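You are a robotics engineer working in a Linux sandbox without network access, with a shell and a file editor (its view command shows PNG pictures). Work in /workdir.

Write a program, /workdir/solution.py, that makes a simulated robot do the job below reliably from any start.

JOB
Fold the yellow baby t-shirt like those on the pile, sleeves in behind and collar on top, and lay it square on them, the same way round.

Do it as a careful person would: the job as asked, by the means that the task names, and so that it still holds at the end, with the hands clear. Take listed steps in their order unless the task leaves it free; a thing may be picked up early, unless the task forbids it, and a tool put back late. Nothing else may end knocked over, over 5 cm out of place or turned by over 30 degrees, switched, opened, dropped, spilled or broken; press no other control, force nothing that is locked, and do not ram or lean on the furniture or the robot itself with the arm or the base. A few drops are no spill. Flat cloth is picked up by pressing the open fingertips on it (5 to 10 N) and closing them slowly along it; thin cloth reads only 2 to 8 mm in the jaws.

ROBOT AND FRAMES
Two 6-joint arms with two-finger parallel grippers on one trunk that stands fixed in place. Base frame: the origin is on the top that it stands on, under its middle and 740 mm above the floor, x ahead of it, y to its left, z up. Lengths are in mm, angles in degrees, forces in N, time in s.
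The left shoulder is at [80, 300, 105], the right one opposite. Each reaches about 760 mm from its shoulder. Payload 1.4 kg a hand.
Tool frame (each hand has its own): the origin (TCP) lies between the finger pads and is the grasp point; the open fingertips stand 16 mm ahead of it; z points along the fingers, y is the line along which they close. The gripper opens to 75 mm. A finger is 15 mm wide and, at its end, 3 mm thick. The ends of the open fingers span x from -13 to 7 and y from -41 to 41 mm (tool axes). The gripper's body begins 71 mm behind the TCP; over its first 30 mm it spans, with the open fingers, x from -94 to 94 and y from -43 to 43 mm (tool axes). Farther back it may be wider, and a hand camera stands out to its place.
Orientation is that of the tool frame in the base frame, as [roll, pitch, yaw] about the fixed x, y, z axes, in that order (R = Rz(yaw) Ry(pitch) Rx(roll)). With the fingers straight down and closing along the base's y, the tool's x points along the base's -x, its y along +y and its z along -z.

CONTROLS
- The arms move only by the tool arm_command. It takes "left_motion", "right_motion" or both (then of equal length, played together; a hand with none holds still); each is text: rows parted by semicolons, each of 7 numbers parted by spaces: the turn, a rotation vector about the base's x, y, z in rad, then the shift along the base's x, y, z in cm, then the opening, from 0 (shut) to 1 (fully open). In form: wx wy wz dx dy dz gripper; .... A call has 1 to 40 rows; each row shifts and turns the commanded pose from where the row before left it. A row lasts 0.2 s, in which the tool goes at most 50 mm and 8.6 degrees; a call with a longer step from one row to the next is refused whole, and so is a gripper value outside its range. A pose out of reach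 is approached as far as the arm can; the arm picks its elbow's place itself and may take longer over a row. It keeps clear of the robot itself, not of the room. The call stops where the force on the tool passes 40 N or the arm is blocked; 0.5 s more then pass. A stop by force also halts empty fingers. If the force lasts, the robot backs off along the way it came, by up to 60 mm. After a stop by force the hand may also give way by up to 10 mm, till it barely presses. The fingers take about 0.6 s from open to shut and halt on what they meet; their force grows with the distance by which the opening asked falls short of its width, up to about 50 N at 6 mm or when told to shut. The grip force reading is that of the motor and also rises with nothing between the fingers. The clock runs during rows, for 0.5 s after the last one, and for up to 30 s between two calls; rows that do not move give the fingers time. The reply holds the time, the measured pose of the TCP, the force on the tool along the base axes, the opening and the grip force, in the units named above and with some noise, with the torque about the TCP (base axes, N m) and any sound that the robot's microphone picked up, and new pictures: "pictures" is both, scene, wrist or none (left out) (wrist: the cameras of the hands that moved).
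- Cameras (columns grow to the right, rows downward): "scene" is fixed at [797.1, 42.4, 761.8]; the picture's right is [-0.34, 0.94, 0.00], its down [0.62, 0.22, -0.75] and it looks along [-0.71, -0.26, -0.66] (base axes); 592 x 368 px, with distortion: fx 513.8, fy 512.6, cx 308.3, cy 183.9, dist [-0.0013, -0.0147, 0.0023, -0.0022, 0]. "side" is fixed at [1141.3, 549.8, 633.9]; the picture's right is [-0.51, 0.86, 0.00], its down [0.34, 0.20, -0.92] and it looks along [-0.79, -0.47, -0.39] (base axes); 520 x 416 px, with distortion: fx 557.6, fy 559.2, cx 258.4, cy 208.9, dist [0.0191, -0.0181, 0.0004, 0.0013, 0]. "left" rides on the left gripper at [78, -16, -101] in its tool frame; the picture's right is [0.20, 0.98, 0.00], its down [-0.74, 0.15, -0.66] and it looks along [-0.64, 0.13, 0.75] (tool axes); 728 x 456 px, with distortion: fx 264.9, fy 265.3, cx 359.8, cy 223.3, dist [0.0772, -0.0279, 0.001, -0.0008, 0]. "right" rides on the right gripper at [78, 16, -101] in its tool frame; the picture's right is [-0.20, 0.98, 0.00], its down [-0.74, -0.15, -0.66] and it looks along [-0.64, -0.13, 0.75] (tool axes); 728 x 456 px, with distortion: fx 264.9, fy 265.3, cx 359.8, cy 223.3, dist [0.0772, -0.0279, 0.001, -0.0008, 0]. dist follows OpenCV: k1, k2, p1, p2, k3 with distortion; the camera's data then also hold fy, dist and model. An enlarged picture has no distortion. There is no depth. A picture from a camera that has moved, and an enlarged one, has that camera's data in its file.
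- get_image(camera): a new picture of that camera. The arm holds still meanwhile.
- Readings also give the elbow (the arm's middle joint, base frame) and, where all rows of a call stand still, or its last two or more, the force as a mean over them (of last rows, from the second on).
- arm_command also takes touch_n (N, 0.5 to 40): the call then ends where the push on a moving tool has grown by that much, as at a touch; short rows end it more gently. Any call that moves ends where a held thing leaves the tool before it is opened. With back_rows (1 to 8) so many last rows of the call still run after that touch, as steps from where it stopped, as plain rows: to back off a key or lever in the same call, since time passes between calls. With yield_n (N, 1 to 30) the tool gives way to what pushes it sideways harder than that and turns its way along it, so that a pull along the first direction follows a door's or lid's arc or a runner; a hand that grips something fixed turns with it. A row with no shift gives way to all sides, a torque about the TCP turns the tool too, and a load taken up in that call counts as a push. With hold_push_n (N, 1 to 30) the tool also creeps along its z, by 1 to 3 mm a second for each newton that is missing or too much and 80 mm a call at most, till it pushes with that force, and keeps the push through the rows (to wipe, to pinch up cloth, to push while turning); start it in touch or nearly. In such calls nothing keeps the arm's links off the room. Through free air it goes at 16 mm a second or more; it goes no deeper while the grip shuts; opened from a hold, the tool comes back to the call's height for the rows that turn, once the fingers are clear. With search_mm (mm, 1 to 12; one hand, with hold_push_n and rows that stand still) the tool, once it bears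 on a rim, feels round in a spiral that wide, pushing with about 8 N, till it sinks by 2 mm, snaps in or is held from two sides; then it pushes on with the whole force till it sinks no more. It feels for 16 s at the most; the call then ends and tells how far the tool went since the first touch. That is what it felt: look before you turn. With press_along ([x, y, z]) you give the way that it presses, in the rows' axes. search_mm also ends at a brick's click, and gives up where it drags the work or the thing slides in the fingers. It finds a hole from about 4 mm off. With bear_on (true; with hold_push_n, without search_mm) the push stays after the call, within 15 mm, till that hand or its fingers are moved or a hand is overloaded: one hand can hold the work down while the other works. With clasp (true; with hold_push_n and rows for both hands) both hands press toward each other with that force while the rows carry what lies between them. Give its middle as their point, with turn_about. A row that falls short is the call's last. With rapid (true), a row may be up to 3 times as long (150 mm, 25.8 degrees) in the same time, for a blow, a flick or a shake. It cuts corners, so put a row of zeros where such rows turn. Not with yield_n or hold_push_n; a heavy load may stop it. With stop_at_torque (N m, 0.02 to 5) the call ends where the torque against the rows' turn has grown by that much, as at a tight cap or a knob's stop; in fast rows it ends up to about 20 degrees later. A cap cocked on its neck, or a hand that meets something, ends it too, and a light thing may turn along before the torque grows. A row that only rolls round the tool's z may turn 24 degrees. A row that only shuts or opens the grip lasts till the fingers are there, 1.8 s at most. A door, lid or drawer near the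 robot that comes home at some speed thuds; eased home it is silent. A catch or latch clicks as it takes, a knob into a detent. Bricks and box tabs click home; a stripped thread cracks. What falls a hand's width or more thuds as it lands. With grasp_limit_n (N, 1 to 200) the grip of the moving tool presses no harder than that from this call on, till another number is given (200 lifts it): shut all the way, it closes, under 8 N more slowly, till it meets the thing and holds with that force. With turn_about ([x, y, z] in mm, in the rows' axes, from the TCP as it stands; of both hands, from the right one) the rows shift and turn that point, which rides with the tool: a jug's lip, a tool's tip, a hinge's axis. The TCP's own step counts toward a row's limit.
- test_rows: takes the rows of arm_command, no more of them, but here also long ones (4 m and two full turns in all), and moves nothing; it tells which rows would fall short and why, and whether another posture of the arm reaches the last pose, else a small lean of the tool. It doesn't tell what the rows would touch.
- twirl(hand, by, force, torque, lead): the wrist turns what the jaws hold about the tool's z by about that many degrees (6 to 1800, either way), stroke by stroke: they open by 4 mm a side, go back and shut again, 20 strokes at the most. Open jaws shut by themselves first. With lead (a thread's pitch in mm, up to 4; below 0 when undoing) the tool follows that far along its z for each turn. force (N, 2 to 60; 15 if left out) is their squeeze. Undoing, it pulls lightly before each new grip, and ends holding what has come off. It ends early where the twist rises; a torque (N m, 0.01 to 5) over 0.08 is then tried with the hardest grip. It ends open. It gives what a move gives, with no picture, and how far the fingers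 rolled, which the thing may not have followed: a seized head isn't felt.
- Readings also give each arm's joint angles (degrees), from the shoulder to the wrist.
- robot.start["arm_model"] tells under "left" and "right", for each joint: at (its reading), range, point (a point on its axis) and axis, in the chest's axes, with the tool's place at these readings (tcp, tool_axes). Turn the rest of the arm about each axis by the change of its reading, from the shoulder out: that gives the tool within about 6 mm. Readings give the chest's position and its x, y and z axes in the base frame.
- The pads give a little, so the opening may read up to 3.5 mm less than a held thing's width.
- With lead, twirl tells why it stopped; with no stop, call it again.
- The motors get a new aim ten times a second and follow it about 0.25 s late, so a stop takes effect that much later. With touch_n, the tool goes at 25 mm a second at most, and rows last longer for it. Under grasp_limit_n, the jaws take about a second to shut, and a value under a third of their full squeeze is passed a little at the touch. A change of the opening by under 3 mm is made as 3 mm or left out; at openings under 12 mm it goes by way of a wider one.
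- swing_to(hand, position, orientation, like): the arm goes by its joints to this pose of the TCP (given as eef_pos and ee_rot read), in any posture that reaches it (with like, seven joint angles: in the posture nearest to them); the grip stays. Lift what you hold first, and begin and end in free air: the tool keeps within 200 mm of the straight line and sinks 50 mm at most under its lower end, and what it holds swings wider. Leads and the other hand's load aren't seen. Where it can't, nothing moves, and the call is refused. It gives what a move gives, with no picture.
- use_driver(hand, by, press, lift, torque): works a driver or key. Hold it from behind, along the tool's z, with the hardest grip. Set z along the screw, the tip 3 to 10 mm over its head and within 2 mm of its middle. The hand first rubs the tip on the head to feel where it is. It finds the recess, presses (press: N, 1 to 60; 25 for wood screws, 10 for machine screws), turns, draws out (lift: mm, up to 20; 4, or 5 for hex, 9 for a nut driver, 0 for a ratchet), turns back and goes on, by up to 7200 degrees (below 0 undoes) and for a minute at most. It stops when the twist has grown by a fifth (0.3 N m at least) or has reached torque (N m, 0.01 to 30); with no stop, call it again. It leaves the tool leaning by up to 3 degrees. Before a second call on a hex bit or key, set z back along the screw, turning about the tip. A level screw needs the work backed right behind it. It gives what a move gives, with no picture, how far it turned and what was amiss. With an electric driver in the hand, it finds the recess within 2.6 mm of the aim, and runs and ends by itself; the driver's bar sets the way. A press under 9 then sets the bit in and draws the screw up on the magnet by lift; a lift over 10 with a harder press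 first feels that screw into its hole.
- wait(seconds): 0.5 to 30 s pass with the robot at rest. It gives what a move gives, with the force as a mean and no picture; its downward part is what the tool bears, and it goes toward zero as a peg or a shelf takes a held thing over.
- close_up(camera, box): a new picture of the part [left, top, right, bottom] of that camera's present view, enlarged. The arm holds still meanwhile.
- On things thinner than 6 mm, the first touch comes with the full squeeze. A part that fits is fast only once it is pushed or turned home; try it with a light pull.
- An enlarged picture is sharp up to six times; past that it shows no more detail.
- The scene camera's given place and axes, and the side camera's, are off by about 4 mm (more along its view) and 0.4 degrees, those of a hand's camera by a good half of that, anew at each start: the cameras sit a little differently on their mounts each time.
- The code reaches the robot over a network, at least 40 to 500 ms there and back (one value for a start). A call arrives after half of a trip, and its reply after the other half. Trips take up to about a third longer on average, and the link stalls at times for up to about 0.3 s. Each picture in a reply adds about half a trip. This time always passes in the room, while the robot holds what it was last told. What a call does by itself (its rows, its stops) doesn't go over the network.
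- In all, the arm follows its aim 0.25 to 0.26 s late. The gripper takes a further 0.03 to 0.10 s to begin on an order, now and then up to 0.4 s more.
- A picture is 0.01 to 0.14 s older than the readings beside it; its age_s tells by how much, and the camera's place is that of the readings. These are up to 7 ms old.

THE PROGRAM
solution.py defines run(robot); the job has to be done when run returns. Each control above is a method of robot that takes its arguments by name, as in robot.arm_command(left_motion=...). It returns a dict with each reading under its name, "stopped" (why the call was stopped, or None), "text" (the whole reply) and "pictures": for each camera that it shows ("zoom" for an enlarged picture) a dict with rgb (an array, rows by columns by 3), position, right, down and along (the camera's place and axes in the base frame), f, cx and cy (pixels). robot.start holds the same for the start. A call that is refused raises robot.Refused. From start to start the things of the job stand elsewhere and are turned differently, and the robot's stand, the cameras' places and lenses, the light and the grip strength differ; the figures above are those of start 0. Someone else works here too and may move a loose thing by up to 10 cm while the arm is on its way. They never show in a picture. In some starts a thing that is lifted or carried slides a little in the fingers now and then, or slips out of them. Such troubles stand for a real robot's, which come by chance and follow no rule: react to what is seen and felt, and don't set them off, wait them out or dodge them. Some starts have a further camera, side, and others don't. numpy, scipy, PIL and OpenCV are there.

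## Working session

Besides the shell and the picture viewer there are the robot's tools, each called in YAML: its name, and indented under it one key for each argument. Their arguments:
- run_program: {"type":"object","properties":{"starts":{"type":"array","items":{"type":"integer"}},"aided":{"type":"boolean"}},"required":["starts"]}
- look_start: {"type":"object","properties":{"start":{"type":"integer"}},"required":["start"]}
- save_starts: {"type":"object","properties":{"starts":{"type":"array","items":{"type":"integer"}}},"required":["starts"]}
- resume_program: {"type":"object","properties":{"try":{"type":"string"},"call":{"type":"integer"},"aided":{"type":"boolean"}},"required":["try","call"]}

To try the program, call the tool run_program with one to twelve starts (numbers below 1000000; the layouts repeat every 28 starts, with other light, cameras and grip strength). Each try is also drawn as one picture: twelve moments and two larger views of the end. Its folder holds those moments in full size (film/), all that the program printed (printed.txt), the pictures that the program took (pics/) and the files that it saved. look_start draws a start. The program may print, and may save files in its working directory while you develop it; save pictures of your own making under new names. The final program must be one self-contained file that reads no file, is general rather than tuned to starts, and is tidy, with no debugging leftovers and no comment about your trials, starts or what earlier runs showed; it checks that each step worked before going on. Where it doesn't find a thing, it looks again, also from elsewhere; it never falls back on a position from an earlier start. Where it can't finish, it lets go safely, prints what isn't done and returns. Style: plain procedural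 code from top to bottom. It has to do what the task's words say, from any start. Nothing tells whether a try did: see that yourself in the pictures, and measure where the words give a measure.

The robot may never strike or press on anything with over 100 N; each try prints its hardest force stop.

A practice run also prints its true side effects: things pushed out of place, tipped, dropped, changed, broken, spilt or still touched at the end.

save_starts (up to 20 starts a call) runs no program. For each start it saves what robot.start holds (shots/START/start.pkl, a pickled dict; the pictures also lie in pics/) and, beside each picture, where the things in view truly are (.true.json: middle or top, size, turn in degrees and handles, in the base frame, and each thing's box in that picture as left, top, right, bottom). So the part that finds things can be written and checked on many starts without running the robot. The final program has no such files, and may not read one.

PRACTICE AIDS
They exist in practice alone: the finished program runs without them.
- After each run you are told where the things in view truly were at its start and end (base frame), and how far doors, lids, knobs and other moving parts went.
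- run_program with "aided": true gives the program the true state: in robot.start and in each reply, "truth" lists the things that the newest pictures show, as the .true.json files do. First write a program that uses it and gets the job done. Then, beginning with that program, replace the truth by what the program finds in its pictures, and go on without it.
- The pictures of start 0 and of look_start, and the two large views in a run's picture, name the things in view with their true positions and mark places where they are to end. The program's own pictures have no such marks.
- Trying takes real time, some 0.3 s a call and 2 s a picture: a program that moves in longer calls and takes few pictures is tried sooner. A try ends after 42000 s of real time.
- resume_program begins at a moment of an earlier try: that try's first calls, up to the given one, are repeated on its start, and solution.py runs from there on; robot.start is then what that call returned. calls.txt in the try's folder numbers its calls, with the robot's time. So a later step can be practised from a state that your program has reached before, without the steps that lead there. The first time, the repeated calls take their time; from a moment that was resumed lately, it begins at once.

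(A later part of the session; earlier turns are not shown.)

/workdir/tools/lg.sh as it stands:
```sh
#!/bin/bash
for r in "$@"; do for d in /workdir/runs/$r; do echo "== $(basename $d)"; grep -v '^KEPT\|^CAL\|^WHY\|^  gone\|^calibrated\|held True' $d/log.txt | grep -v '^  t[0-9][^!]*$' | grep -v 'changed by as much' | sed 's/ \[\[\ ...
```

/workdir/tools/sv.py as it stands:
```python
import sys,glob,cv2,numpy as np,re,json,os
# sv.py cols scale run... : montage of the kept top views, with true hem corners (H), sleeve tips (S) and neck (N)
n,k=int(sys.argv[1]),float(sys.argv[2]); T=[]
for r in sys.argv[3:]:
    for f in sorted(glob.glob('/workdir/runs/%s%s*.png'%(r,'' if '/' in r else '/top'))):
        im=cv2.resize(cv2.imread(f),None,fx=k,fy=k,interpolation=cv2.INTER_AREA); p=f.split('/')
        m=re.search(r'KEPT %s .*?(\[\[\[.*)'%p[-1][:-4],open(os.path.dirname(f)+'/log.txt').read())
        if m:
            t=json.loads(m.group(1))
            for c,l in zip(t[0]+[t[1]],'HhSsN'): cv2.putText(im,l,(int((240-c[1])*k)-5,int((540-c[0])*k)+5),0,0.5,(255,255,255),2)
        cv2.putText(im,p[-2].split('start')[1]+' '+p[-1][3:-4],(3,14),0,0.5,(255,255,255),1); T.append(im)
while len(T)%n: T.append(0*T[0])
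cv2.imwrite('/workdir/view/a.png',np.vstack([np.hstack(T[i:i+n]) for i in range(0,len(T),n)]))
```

run_program:
  starts: [0,1,2,3,4,7,11,12,14,18,19,21]
  aided: true

```text
start 0: the program ran to its end; ended at 883 s after 245 calls; force stops 3, the hardest at 60 N; side effects: none; picture: runs/053_start0/film.png
truly, at the start (base frame, mm): baby t-shirt middle [244.0, -260.0, 28.0], its own corners (two of the hem, then the upper outer ends) [[265.0, -237.0, 1.0], [231.0, -218.0, 1.0], [189.0, -289.0, 1.0], [299.0, -176.0, 24.0]], the middle of its top edge [310.0, -307.0, 8.0], 25% lying open; folded baby t-shirt middle [265.0, 149.0, 30.0], turned 90.0 degrees; folded baby t-shirt middle [269.0, 146.0, 10.0], turned 87.0 degrees
truly, at the end (base frame, mm): baby t-shirt middle [324.0, -53.0, 13.0], its own corners (two of the hem, then the upper outer ends) [[165.0, -8.0, 10.0], [179.0, -111.0, 2.0], [331.0, -113.0, 1.0], [425.0, -14.0, 34.0]], the middle of its top edge [444.0, -26.0, 10.0], 59% lying open; folded baby t-shirt middle [275.0, 161.0, 30.0], turned 85.0 degrees
Not done: the shirt has not come out neatly folded, after many tries

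start 1: the program ran to its end; ended at 302 s after 85 calls; force stops 0; side effects: none; picture: runs/053_start1/film.png
truly, at the start (base frame, mm): baby t-shirt middle [275.0, -188.0, 28.0], its own corners (two of the hem, then the upper outer ends) [[289.0, -161.0, 1.0], [252.0, -150.0, 1.0], [228.0, -229.0, 1.0], [308.0, -94.0, 24.0]], the middle of its top edge [350.0, -219.0, 8.0], 25% lying open; folded baby t-shirt middle [275.0, 183.0, 30.0], turned 97.0 degrees; folded baby t-shirt middle [278.0, 181.0, 10.0], turned 94.0 degrees
truly, at the end (base frame, mm): baby t-shirt middle [304.0, 187.0, 60.0], its own corners (two of the hem, then the upper outer ends) [[272.0, 150.0, 42.0], [275.0, 239.0, 42.0], [298.0, 224.0, 60.0], [297.0, 125.0, 44.0]], the middle of its top edge [219.0, 171.0, 45.0], 29% lying open
The t-shirt lies folded on the pile.

start 2: the program ran to its end; ended at 865 s after 247 calls; force stops 0; side effects: none; picture: runs/053_start2/film.png
truly, at the start (base frame, mm): baby t-shirt middle [227.0, -150.0, 28.0], its own corners (two of the hem, then the upper outer ends) [[257.0, -142.0, 1.0], [240.0, -108.0, 1.0], [166.0, -145.0, 1.0], [319.0, -110.0, 24.0]], the middle of its top edge [257.0, -226.0, 8.0], 25% lying open; folded baby t-shirt middle [259.0, 213.0, 30.0], turned 91.0 degrees; folded baby t-shirt middle [262.0, 211.0, 10.0], turned 88.0 degrees
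truly, at the end (base frame, mm): baby t-shirt middle [242.0, -137.0, 9.0], its own corners (two of the hem, then the upper outer ends) [[290.0, -13.0, 2.0], [202.0, 71.0, 8.0], [336.0, -131.0, 2.0], [320.0, -284.0, 5.0]], the middle of its top edge [215.0, -292.0, 22.0], 51% lying open
Not done: the shirt has not come out neatly folded, after many tries

start 3: the program ran to its end; ended at 836 s after 263 calls; force stops 0; side effects: none; picture: runs/053_start3/film.png
truly, at the start (base frame, mm): baby t-shirt middle [311.0, -202.0, 28.0], its own corners (two of the hem, then the upper outer ends) [[334.0, -182.0, 1.0], [304.0, -158.0, 1.0], [252.0, -223.0, 1.0], [377.0, -127.0, 24.0]], the middle of its top edge [369.0, -258.0, 8.0], 25% lying open; folded baby t-shirt middle [320.0, 184.0, 30.0], turned 92.0 degrees; folded baby t-shirt middle [323.0, 181.0, 10.0], turned 89.0 degrees
truly, at the end (base frame, mm): baby t-shirt middle [228.0, -105.0, 9.0], its own corners (two of the hem, then the upper outer ends) [[155.0, -282.0, 5.0], [300.0, -213.0, 2.0], [257.0, 49.0, 6.0], [365.0, -143.0, 11.0]], the middle of its top edge [243.0, 33.0, 8.0], 54% lying open; folded baby t-shirt middle [320.0, 184.0, 30.0], turned 92.0 degrees
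Not done: the shirt has not come out neatly folded, after many tries

start 4: the program ran to its end; ended at 799 s after 255 calls; force stops 0; side effects: none; picture: runs/053_start4/film.png
truly, at the start (base frame, mm): baby t-shirt middle [229.0, -179.0, 28.0], its own corners (two of the hem, then the upper outer ends) [[258.0, -170.0, 1.0], [240.0, -137.0, 1.0], [167.0, -174.0, 1.0], [320.0, -138.0, 24.0]], the middle of its top edge [259.0, -254.0, 8.0], 25% lying open; folded baby t-shirt middle [232.0, 225.0, 30.0], turned 95.0 degrees; folded baby t-shirt middle [236.0, 223.0, 10.0], turned 93.0 degrees
truly, at the end (base frame, mm): baby t-shirt middle [289.0, -56.0, 5.0], its own corners (two of the hem, then the upper outer ends) [[113.0, -170.0, 27.0], [125.0, 55.0, 9.0], [405.0, 56.0, 15.0], [389.0, -168.0, 15.0]], the middle of its top edge [447.0, -54.0, 2.0], 85% lying open
Not done: the shirt has not come out neatly folded, after many tries

start 7: the program ran to its end; ended at 781 s after 267 calls; force stops 5, the hardest at 53 N; side effects: wr basket was pushed out of place; picture: runs/053_start7/film.png
truly, at the start (base frame, mm): baby t-shirt middle [222.0, -182.0, 28.0], its own corners (two of the hem, then the upper outer ends) [[193.0, -193.0, 1.0], [214.0, -225.0, 1.0], [284.0, -182.0, 1.0], [135.0, -231.0, 24.0]], the middle of its top edge [185.0, -110.0, 8.0], 25% lying open; shallow wash basket middle [421.0, 227.0, 28.0], turned -82.0 degrees; folded baby t-shirt middle [125.0, -557.0, 30.0], turned -89.0 degrees; folded baby t-shirt middle [121.0, -555.0, 10.0], turned -91.0 degrees
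truly, at the end (base frame, mm): baby t-shirt middle [307.0, -50.0, 6.0], its own corners (two of the hem, then the upper outer ends) [[133.0, -175.0, 13.0], [140.0, 70.0, 4.0], [354.0, 94.0, 1.0], [367.0, -195.0, 1.0]], the middle of its top edge [464.0, -46.0, 2.0], 88% lying open
Not done: the shirt has not come out neatly folded, after many tries

start 11: the program ran to its end; ended at 753 s after 242 calls; force stops 0; side effects: none; picture: runs/053_start11/film.png
truly, at the start (base frame, mm): baby t-shirt middle [274.0, -42.0, 28.0], its own corners (two of the hem, then the upper outer ends) [[299.0, -23.0, 1.0], [270.0, 2.0, 1.0], [214.0, -59.0, 1.0], [345.0, 29.0, 24.0]], the middle of its top edge [329.0, -101.0, 8.0], 25% lying open; folded baby t-shirt middle [244.0, 263.0, 30.0], turned 98.0 degrees; folded baby t-shirt middle [248.0, 261.0, 10.0], turned 95.0 degrees
truly, at the end (base frame, mm): baby t-shirt middle [284.0, -92.0, 9.0], its own corners (two of the hem, then the upper outer ends) [[113.0, -134.0, 14.0], [107.0, -32.0, 16.0], [328.0, 23.0, 15.0], [379.0, -142.0, 12.0]], the middle of its top edge [441.0, -93.0, 2.0], 63% lying open
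Not done: the shirt has not come out neatly folded, after many tries

start 12: the program ran to its end; ended at 764 s after 248 calls; force stops 0; side effects: none; picture: runs/053_start12/film.png
truly, at the start (base frame, mm): baby t-shirt middle [194.0, -146.0, 28.0], its own corners (two of the hem, then the upper outer ends) [[225.0, -142.0, 1.0], [212.0, -106.0, 1.0], [134.0, -131.0, 1.0], [290.0, -119.0, 24.0]], the middle of its top edge [213.0, -225.0, 8.0], 25% lying open; folded baby t-shirt middle [224.0, 141.0, 30.0], turned 90.0 degrees; folded baby t-shirt middle [227.0, 138.0, 10.0], turned 88.0 degrees
truly, at the end (base frame, mm): baby t-shirt middle [214.0, -129.0, 10.0], its own corners (two of the hem, then the upper outer ends) [[216.0, -313.0, 3.0], [195.0, -106.0, 32.0], [359.0, -28.0, 6.0], [293.0, -126.0, 7.0]], the middle of its top edge [175.0, -7.0, 11.0], 41% lying open
Not done: the shirt has not come out neatly folded, after many tries

start 14: the program ran to its end; ended at 771 s after 255 calls; force stops 0; side effects: none; picture: runs/053_start14/film.png
truly, at the start (base frame, mm): baby t-shirt middle [211.0, -153.0, 28.0], its own corners (two of the hem, then the upper outer ends) [[189.0, -175.0, 1.0], [222.0, -195.0, 1.0], [266.0, -125.0, 1.0], [153.0, -235.0, 24.0]], the middle of its top edge [146.0, -104.0, 8.0], 25% lying open; shallow wash basket middle [395.0, 307.0, 28.0], turned -76.0 degrees; folded baby t-shirt middle [186.0, -504.0, 30.0], turned -82.0 degrees; folded baby t-shirt middle [182.0, -502.0, 10.0], turned -85.0 degrees
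truly, at the end (base frame, mm): baby t-shirt middle [234.0, -80.0, 7.0], its own corners (two of the hem, then the upper outer ends) [[159.0, -243.0, 6.0], [300.0, -194.0, 6.0], [289.0, 72.0, 8.0], [372.0, -75.0, 8.0]], the middle of its top edge [224.0, 67.0, 15.0], 52% lying open
Not done: the shirt has not come out neatly folded, after many tries

start 18: the program ran to its end; ended at 761 s after 257 calls; force stops 0; side effects: none; picture: runs/053_start18/film.png
truly, at the start (base frame, mm): baby t-shirt middle [229.0, -177.0, 28.0], its own corners (two of the hem, then the upper outer ends) [[250.0, -154.0, 1.0], [216.0, -136.0, 1.0], [175.0, -207.0, 1.0], [283.0, -93.0, 24.0]], the middle of its top edge [296.0, -223.0, 8.0], 25% lying open; folded baby t-shirt middle [275.0, 144.0, 30.0], turned 87.0 degrees; folded baby t-shirt middle [278.0, 141.0, 10.0], turned 85.0 degrees
truly, at the end (base frame, mm): baby t-shirt middle [351.0, -69.0, 6.0], its own corners (two of the hem, then the upper outer ends) [[180.0, -181.0, 3.0], [187.0, -17.0, 5.0], [455.0, 5.0, 20.0], [444.0, -235.0, 11.0]], the middle of its top edge [498.0, -65.0, -16.0], 78% lying open; folded baby t-shirt middle [286.0, 157.0, 30.0], turned 84.0 degrees
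Not done: the shirt has not come out neatly folded, after many tries

start 19: the program ran to its end; ended at 789 s after 255 calls; force stops 5, the hardest at 59 N; side effects: wr basket was pushed out of place; picture: runs/053_start19/film.png
truly, at the start (base frame, mm): baby t-shirt middle [217.0, -186.0, 28.0], its own corners (two of the hem, then the upper outer ends) [[189.0, -200.0, 1.0], [214.0, -230.0, 1.0], [278.0, -179.0, 1.0], [136.0, -244.0, 24.0]], the middle of its top edge [172.0, -119.0, 8.0], 25% lying open; shallow wash basket middle [394.0, 261.0, 28.0], turned -79.0 degrees; folded baby t-shirt middle [139.0, -537.0, 30.0], turned -86.0 degrees; folded baby t-shirt middle [135.0, -535.0, 10.0], turned -88.0 degrees
truly, at the end (base frame, mm): baby t-shirt middle [276.0, -60.0, 16.0], its own corners (two of the hem, then the upper outer ends) [[223.0, -178.0, 15.0], [262.0, -175.0, 10.0], [453.0, -114.0, 1.0], [184.0, 68.0, 16.0]], the middle of its top edge [326.0, 53.0, 2.0], 60% lying open
Not done: the shirt has not come out neatly folded, after many tries

start 21: the program ran to its end; ended at 518 s after 144 calls; force stops 0; side effects: none; picture: runs/053_start21/film.png
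truly, at the start (base frame, mm): baby t-shirt middle [288.0, -178.0, 28.0], its own corners (two of the hem, then the upper outer ends) [[306.0, -153.0, 1.0], [271.0, -138.0, 1.0], [237.0, -214.0, 1.0], [333.0, -89.0, 24.0]], the middle of its top edge [359.0, -218.0, 8.0], 25% lying open; folded baby t-shirt middle [306.0, 208.0, 30.0], turned 90.0 degrees; folded baby t-shirt middle [310.0, 206.0, 10.0], turned 88.0 degrees
truly, at the end (base frame, mm): baby t-shirt middle [321.0, 215.0, 58.0], its own corners (two of the hem, then the upper outer ends) [[318.0, 148.0, 49.0], [304.0, 292.0, 12.0], [287.0, 260.0, 41.0], [290.0, 189.0, 41.0]], the middle of its top edge [228.0, 212.0, 42.0], 32% lying open
The t-shirt lies folded on the pile.
```

```bash
cd /workdir
W=170 tools/lg.sh '053_start[0-4]' | grep -v '^  pile \['
```

```text
== 053_start0
EDGE [np.float64(460.0), np.float64(465.0)]
SPREAD [(([ 291., -364.]), 34)] 0 True
SPREAD [(([ 282., -247.]), 71)] 0 True
SPREAD [(([ 277., -297.]), 81)] 0 True
SPREAD [(([ 327., -313.]), 106), (([299.,  10.]), 94)] 324 True
  span 399
SPREAD [(([ 397., -257.]), 91), (([178.,  55.]), 99)] 381 True
  span 405
  flat? [ 406. -140.] 178 widths [244. 246. 248. 251.] short [ 74.  96.  90. 104.  86.] sleeves [199. 200.]
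HEM [ 406. -146.] -179  turn
HEM [316.  28.] -89 up direct
  flat? [152. -61.] -5 widths [216. 226. 232. 238.] short [-0. -0. -0.  0.  0.] sleeves [182. 155.]
HEM [152. -63.] -4  direct
  flat? [159. -82.] -2 widths [217. 226. 234. 239.] short [-0.  0. -0.  0. -0.] sleeves [174. 157.]
SPREAD [(([ 460., -196.]), 99), (([164.,  20.]), 109)] 366 True
  span 377
SPREAD [(([ 386., -103.]), 93), (([ 185., -340.]), 85)] 311 False
  span 315
  flat? [ 405. -107.] -163 widths [252. 240. 239. 243.] short [75. 84. 63. 62. 28.] sleeves [182. 173.]
HEM [ 404. -103.] -165  turn
HEM [307.  29.] -90 up direct
  flat? [153. -79.] 0 widths [247. 244. 242. 244.] short [-0.  0. -0.  0.  0.] sleeves [179. 158.]
SIDE 1.0 2
  edges [152. -77.] -0.3 [83. 88. 91. 90. 89. 97. 95.] [120. 121. 121. 124. 122. 144. 159.]
SIDE -1.0 2
MISSED right left
MISSED right left
MISSED right left
  t489.7 real2444 n3 r [ 185 -217   64] lag[0 0 0] F[ 0  1 -1] w43.8/0 | l [ 402 -238   38] lag[0 0 0] F[-1  3  2] w44.1/0  !! left hand out of reach, approached as far a
  t491.2 real2445 n3 r [ 186 -215   98] lag[0 0 0] F[ 0  0 -1] w43.8/0 | l [ 399 -233   40] lag[0 0 0] F[ 1  1 -1] w44.1/0  !! left hand out of reach, approached as far a
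  edges [152. -78.] -0.4 [83. 88. 91. 90. 89. 98. 97.] [120. 122. 122. 124. 123. 144. 157.]
SIDE -1.0 2
  edges [157. -90.] 1.2 [ 83.  88.  91.  90.  89. 101.  98.] [75. 78. 77. 80. 81. 92. 97.]
HALF
PACKET [305. -91.] 6.27 [162. 222.] 172.17 0.86
SPREAD [(([ 453., -190.]), 44)] 0 True
SPREAD [(([ 391., -292.]), 99)] 0 True
SPREAD [(([ 286., -304.]), 95)] 0 True
  held False
SPREAD [(([ 218., -253.]), 99)] 0 True
SPREAD [(([ 378., -207.]), 106)] 0 True
SPREAD [(([ 296., -312.]), 110), (([338.,  22.]), 111)] 336 True
  span 391
SPREAD [(([ 388., -208.]), 97), (([175.,  45.]), 65)] 330 True
  span 341
HEM [ 285. -287.] 113 up none
SPREAD [(([ 386., -247.]), 89), (([172.,  20.]), 106)] 342 True
  span 379
SPREAD [(([ 353., -155.]), 105), (([192.,  52.]), 106)] 262 True
  span 271
  flat? [ 289. -231.] 104 widths [217. 198. 175. 147.] short [170.  85.  57.  62.  28.] sleeves [111. 110.]
HEM [ 288. -231.] 105  direct
SPREAD [(([459., -85.]), 127), (([166.,  15.]), 78)] 310 True
END 27 4454
== 053_start1
EDGE [np.float64(494.0), np.float64(509.0)]
SPREAD [(([ 309., -104.]), 106)] 0 True
SPREAD [(([ 253., -323.]), 91), (([293.,  26.]), 55)] 351 True
  span 399
  flat? [ 382. -158.] -179 widths [233. 243. 248. 321.] short [ 95. 120. 114. 114.  94.] sleeves [171. 221.]
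HEM [ 382. -157.] 179  turn
  flat? [300.  21.] -90 widths [246. 250. 252. 254.] short [-13.  -9.  -9.  -3.  -1.] sleeves [154. 169.]
HEM [298.  21.] -89  direct
  flat? [155. -56.] 2 widths [247. 248. 249. 251.] short [-14.  -0.  -9.  -0.  -3.] sleeves [162. 166.]
SIDE 1.0 2
  edges [153. -54.] 2.3 [74. 79. 81. 83. 81. 79. 83.] [123. 124. 123. 124. 123. 157. 165.]
SIDE -1.0 2
  edges [156. -57.] 0.3 [75. 80. 81. 82. 82. 80. 83.] [69. 74. 76. 75. 78. 79. 77.]
HALF
PACKET [299. -61.] 3.27 [175. 164.] 177.84 0.92
  pile now [274. 191.] -175.32 [24175, 2052, 7848]
RESULT [-102.   72.  -81.   82.] turn 0.35 [175. 163.] 0.93 collar [194.   7.] 0.87
END 8 1750
== 053_start2
EDGE [np.float64(458.0), np.float64(463.0)]
SPREAD [(([ 331., -113.]), 80)] 0 True
SPREAD [(([ 295., -366.]), 108), (([318.,  16.]), 69)] 382 True
  span 404
  flat? [392. -99.] -177 widths [246. 247. 252. 254.] short [ 86. 105.  97. 100.  78.] sleeves [203. 203.]
HEM [392. -99.] -177  turn
  flat? [312.  21.] -89 widths [250. 251. 253. 255.] short [-9. -8. -9. -6. -8.] sleeves [171. 158.]
HEM [307.  21.] -88  direct
  flat? [143. -53.] 3 widths [253. 254. 253. 253.] short [-0. -0. -0. -0. -0.] sleeves [203. 164.]
SIDE 1.0 2
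  edges [143. -46.] 2.8 [66. 67. 68. 71. 71. 72. 69.] [126. 127. 128. 128. 131. 165. 160.]
SIDE -1.0 2
  edges [144. -52.] 3.2 [66. 67. 68. 71. 71. 72. 69.] [77. 77. 78. 78. 75. 84. 94.]
HALF
PACKET [297. -49.] 1.19 [168. 155.] 168.5 0.9
  pile now [264. 218.] 179.3 [20377, 734, 1715]
RESULT [-94.  72. -77.  89.] turn 6.02 [164. 161.] 0.85 collar [185. -14.] 0.55
SPREAD [(([188., 290.]), 88)] 0 True
SPREAD [(([ 302., -329.]), 97), (([301.,   3.]), 80)] 332 True
  span 381
HEM [ 282. -228.] 126 up direct
  flat? [147. -56.] 4 widths [235. 238. 233. 232.] short [ 0.  0. -0.  0. -0.] sleeves [140. 138.]
HEM [147. -62.] 1  direct
  flat? [138. -51.] 1 widths [249. 249. 247. 241.] short [ 5. -0. -0. -0. -0.] sleeves [141. 142.]
SPREAD [(([ 458., -100.]), 149), (([150.,  72.]), 109)] 352 True
  span 379
SPREAD [(([355., -87.]), 114), (([ 164., -290.]), 91)] 279 True
  span 274
HEM [425. -42.] -168 up direct
  flat? [141. -40.] -5 widths [240. 239. 235. 234.] short [-0. -0. -0.  0. 11.] sleeves [179. 162.]
SIDE 1.0 2
  edges [142. -36.] -5.4 [73. 79. 79. 80. 76. 86. 90.] [119. 120. 119. 119. 133. 160. 126.]
SIDE -1.0 2
  edges [140. -39.] -4.5 [73. 79. 79. 80. 76. 86. 89.] [113. 114. 115.  98.  91. 111. 102.]
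SIDE -1.0 2
  edges [134. -47.] -2.0 [72. 78. 79. 80. 73. 82. 82.] [ 75.  77.  93. 105. 130. 134. 122.]
SIDE -1.0 1
  edges [134. -47.] -2.4 [72. 78. 79. 80. 73. 81. 79.] [ 77.  87. 102. 115. 117. 115. 116.]
SIDE -1.0 1
  edges [136. -45.] -4.4 [73. 78. 79. 80. 73. 81. 80.] [ 90. 103. 111. 122. 122. 121. 120.]
SPREAD [(([ 425., -180.]), 63), (([138.,  22.]), 104)] 351 True
  span 395
SPREAD [(([392., -89.]), 101), (([ 187., -324.]), 108)] 312 True
  span 313
  flat? [399. -72.] -172 widths [245. 243. 236. 235.] short [80. 96. 82. 82. 52.] sleeves [123. 183.]
HEM [399. -71.] -172  turn
HEM [305.  19.] -90 up direct
  flat? [127. -49.] 4 widths [235. 217. 222. 225.] short [-0.  9. -4. 23. 11.] sleeves [161. 171.]
HEM [128. -54.] 8  direct
  flat? [137. -29.] -11 widths [213. 211. 217. 221.] short [41. -0. -0.  0.  7.] sleeves [181. 133.]
SPREAD [(([ 456., -133.]), 107), (([155.,  70.]), 98)] 363 True
  span 394
SPREAD [(([ 332., -137.]), 124), (([209.,  69.]), 80)] 241 True
END 27 4412
== 053_start3
EDGE [np.float64(518.0), np.float64(527.0)]
SPREAD [(([ 376., -130.]), 72)] 0 True
SPREAD [(([ 262., -350.]), 101), (([308.,  13.]), 76)] 365 True
  span 394
  flat? [ 391. -115.] 178 widths [239. 248. 252. 305.] short [ 83. 103.  93. 106.  83.] sleeves [220. 184.]
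HEM [ 390. -108.] -173  turn
  flat? [304.  23.] -92 widths [239. 248. 252. 253.] short [-3. -8. -5. -7. -7.] sleeves [167. 144.]
HEM [302.  23.] -91  direct
SPREAD [(([518.,  10.]), 136), (([ 195., -179.]), 87)] 375 True
  span 389
SPREAD [(([ 364., -193.]), 105), (([167.,  45.]), 96)] 309 True
  span 300
SPREAD [(([ 378., -182.]), 102)] 0 True
SPREAD [(([ 297., -368.]), 101), (([315.,  15.]), 58)] 383 True
MISSED right
MISSED right
MISSED right
SPREAD [(([ 206., -175.]), 108)] 0 True
SPREAD [(([ 335., -329.]), 132), (([314.,  19.]), 53)] 348 True
  span 370
SPREAD [(([379., -50.]), 106), (([ 189., -313.]), 81)] 324 True
  span 331
SPREAD [(([ 417., -215.]), 95), (([176.,  62.]), 83)] 367 True
  span 404
SPREAD [(([405., -20.]), 97), (([ 185., -344.]), 56)] 392 True
  span 398
  flat? [ 400. -134.] -180 widths [250. 249. 249. 251.] short [75. 93. 83. 91. 70.] sleeves [200. 196.]
HEM [ 400. -136.] -179  turn
  flat? [308.  24.] -92 widths [247. 247. 247. 248.] short [ 1. -3. -5. -1. -9.] sleeves [173. 188.]
HEM [306.  24.] -92  direct
SPREAD [(([518.,  11.]), 140), (([ 197., -176.]), 96)] 372 True
  span 390
SPREAD [(([ 355., -134.]), 130), (([ 207., -346.]), 64)] 259 True
MISSED right
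  span 273
HEM [ 282. -221.] 92 up direct
  t559.3 real3206 n2 l [ 366 -220   32] lag[0 0 0] F[-2  6 -1] w44.1/0 | r [ 180 -223   41] lag[0 0 0] F[ 1 -1  1] w44.3/0  !! right hand out of reach, approached as far 
MISSED left right
  flat? [333.  54.] -83 widths [277. 289. 294. 276.] short [117. 137. 119. 125. 109.] sleeves [154. 156.]
HEM [333.  54.] -81  direct
  flat? [ 310. -183.] 81 widths [228. 224. 270. 306.] short [54. 56. 39. 49. 34.] sleeves [149. 171.]
SPREAD [(([508., -22.]), 102), (([ 197., -182.]), 81)] 350 True
  span 386
SPREAD [(([ 392., -242.]), 96), (([177.,  35.]), 84)] 350 True
  span 376
  flat? [ 375. -132.] 177 widths [241. 241. 242. 299.] short [ 83. 102.  94. 108.  89.] sleeves [201. 171.]
HEM [ 375. -131.] -175  turn
  flat? [312.  21.] -89 widths [244. 242. 239. 240.] short [-10.  -5.  -6.   2.   4.] sleeves [159. 155.]
HEM [311.  21.] -88  direct
  flat? [194. -49.] -2 widths [244. 243. 240. 241.] short [-0. -0. -0. -0.  2.] sleeves [159. 156.]
SIDE 1.0 2
  edges [194. -48.] -1.6 [72. 73. 74. 71. 69. 75. 75.] [123. 122. 121. 121. 124. 150. 149.]
SIDE -1.0 2
  edges [188. -66.] 2.5 [71. 71. 74. 71. 67. 74. 72.] [ 69.  69.  70.  76.  83.  96. 100.]
SPREAD [(([513.,  -7.]), 121), (([ 197., -126.]), 99)] 338 True
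  span 358
SPREAD [(([ 360., -150.]), 106), (([153.,  51.]), 96)] 289 True
END 27 4638
== 053_start4
EDGE [np.float64(454.0), np.float64(465.0)]
SPREAD [(([ 334., -138.]), 73)] 0 True
SPREAD [(([ 324., -376.]), 101), (([313.,   8.]), 61)] 385 True
  span 401
  flat? [398. -89.] -174 widths [244. 249. 253. 255.] short [ 81. 100.  90.  96.  72.] sleeves [203. 198.]
HEM [398. -89.] -173  turn
  flat? [310.  23.] -89 widths [251. 252. 253. 253.] short [-8. -9. -9. -7. -9.] sleeves [164. 154.]
HEM [307.  23.] -88  direct
  flat? [130. -47.] 4 widths [254. 255. 255. 255.] short [-0. -0. -0. -0. -8.] sleeves [180. 162.]
SIDE 1.0 2
  edges [125. -45.] 4.1 [60. 65. 73. 77. 80. 81. 82.] [129. 127. 128. 128. 132. 159. 154.]
SIDE -1.0 2
  edges [133. -52.] 3.2 [60. 66. 73. 78. 80. 82. 80.] [101.  95.  88.  82.  75.  77.  76.]
SPREAD [(([ 453., -107.]), 100), (([130.,   3.]), 105)] 342 True
  span 373
SPREAD [(([363., -87.]), 109), (([ 193., -301.]), 100)] 274 True
  span 284
SPREAD [(([ 453., -157.]), 109), (([220.,  86.]), 68)] 337 True
  span 394
SPREAD [(([ 350., -223.]), 98), (([156.,  90.]), 76)] 368 True
  span 402
  flat? [388. -90.] -172 widths [252. 250. 249. 251.] short [81. 97. 86. 96. 75.] sleeves [197. 202.]
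HEM [388. -92.] -171  turn
HEM [314.  31.] -89 up direct
  flat? [116. -50.] 1 widths [252. 249. 244. 240.] short [-3. -0. -0. -0. -2.] sleeves [159. 190.]
SIDE 1.0 2
  edges [111. -49.] -0.1 [77. 81. 82. 81. 83. 84. 78.] [127. 126. 122. 116. 153. 184. 136.]
SIDE -1.0 2
  edges [102. -72.] 5.3 [76. 80. 83. 81. 80. 83. 71.] [63. 61. 70. 85. 90. 98. 99.]
HALF
HALF
HALF
SPREAD [(([438., -90.]), 136), (([98.,  2.]), 95)] 353 True
  span 375
SPREAD [(([369., -99.]), 107), (([169.,  67.]), 60)] 260 True
  span 278
HEM [263. 100.] -75 up direct
  flat? [111. -46.] -2 widths [232. 232. 238. 239.] short [-14.  -7.  -8.  12.   9.] sleeves [184. 157.]
SIDE 1.0 2
  edges [109. -47.] -1.5 [85. 90. 92. 92. 89. 90. 82.] [126. 113. 119. 124. 127. 143. 154.]
SIDE -1.0 2
  edges [114. -53.] -0.6 [84. 89. 92. 91. 89. 87. 81.] [ 76.  80.  81.  89.  91. 105. 117.]
SIDE -1.0 1
  edges [118. -53.] -5.3 [85. 90. 92. 91. 89. 86. 78.] [ 74.  76.  79.  90.  98. 110. 114.]
SIDE -1.0 1
  edges [127. -55.] -10.1 [85. 90. 92. 91. 87. 86. 78.] [ 72.  76.  79.  92.  98. 105. 111.]
SIDE -1.0 1
  edges [137. -57.] -16.2 [86. 90. 92. 90. 87. 85. 78.] [ 71.  76.  81.  92.  98. 104. 109.]
SPREAD [(([435., -63.]), 123), (([ 111., -123.]), 93)] 330 True
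  span 371
  t703.9 real3807 n23 l [214  79  20] lag[0 0 0] F[ 2 -3  0] w4.0/14 | r [ 218 -279   19] lag[0 0 0] F[1 1 1] w3.5/14  !! right hand out of reach, approached as far as th
  t704.7 real3815 n6 l [211  78  21] lag[0 0 0] F[ 2 -3  0] w4.0/14 | r [ 219 -279   20] lag[0 0 0] F[1 0 0] w3.5/14  !! right hand out of reach, approached as far as the
  t705.5 real3824 n14 l [209  82  18] lag[0 0 0] F[ 2 -1  0] w24.0/0 | r [ 220 -283   21] lag[0 0 0] F[1 0 0] w23.5/0  !! right hand out of reach, approached as far as th
SPREAD [(([ 404., -134.]), 99), (([202.,  98.]), 98)] 308 True
  span 312
  flat? [408. -72.] 172 widths [231. 236. 234. 226.] short [42. 60. 80. 93. 77.] sleeves [173. 130.]
HEM [407. -79.] 173  turn
HEM [312.  23.] -87 up direct
  flat? [114. -51.] -4 widths [242. 242. 237. 234.] short [  9.   9.  -9.  -0. -10.] sleeves [163. 137.]
HEM [114. -57.] -6  direct
END 27 4385
```

```bash
cd /workdir; python3 tools/sv.py 7 0.42 053_start0 053_start1
```

```text
(no output)
```

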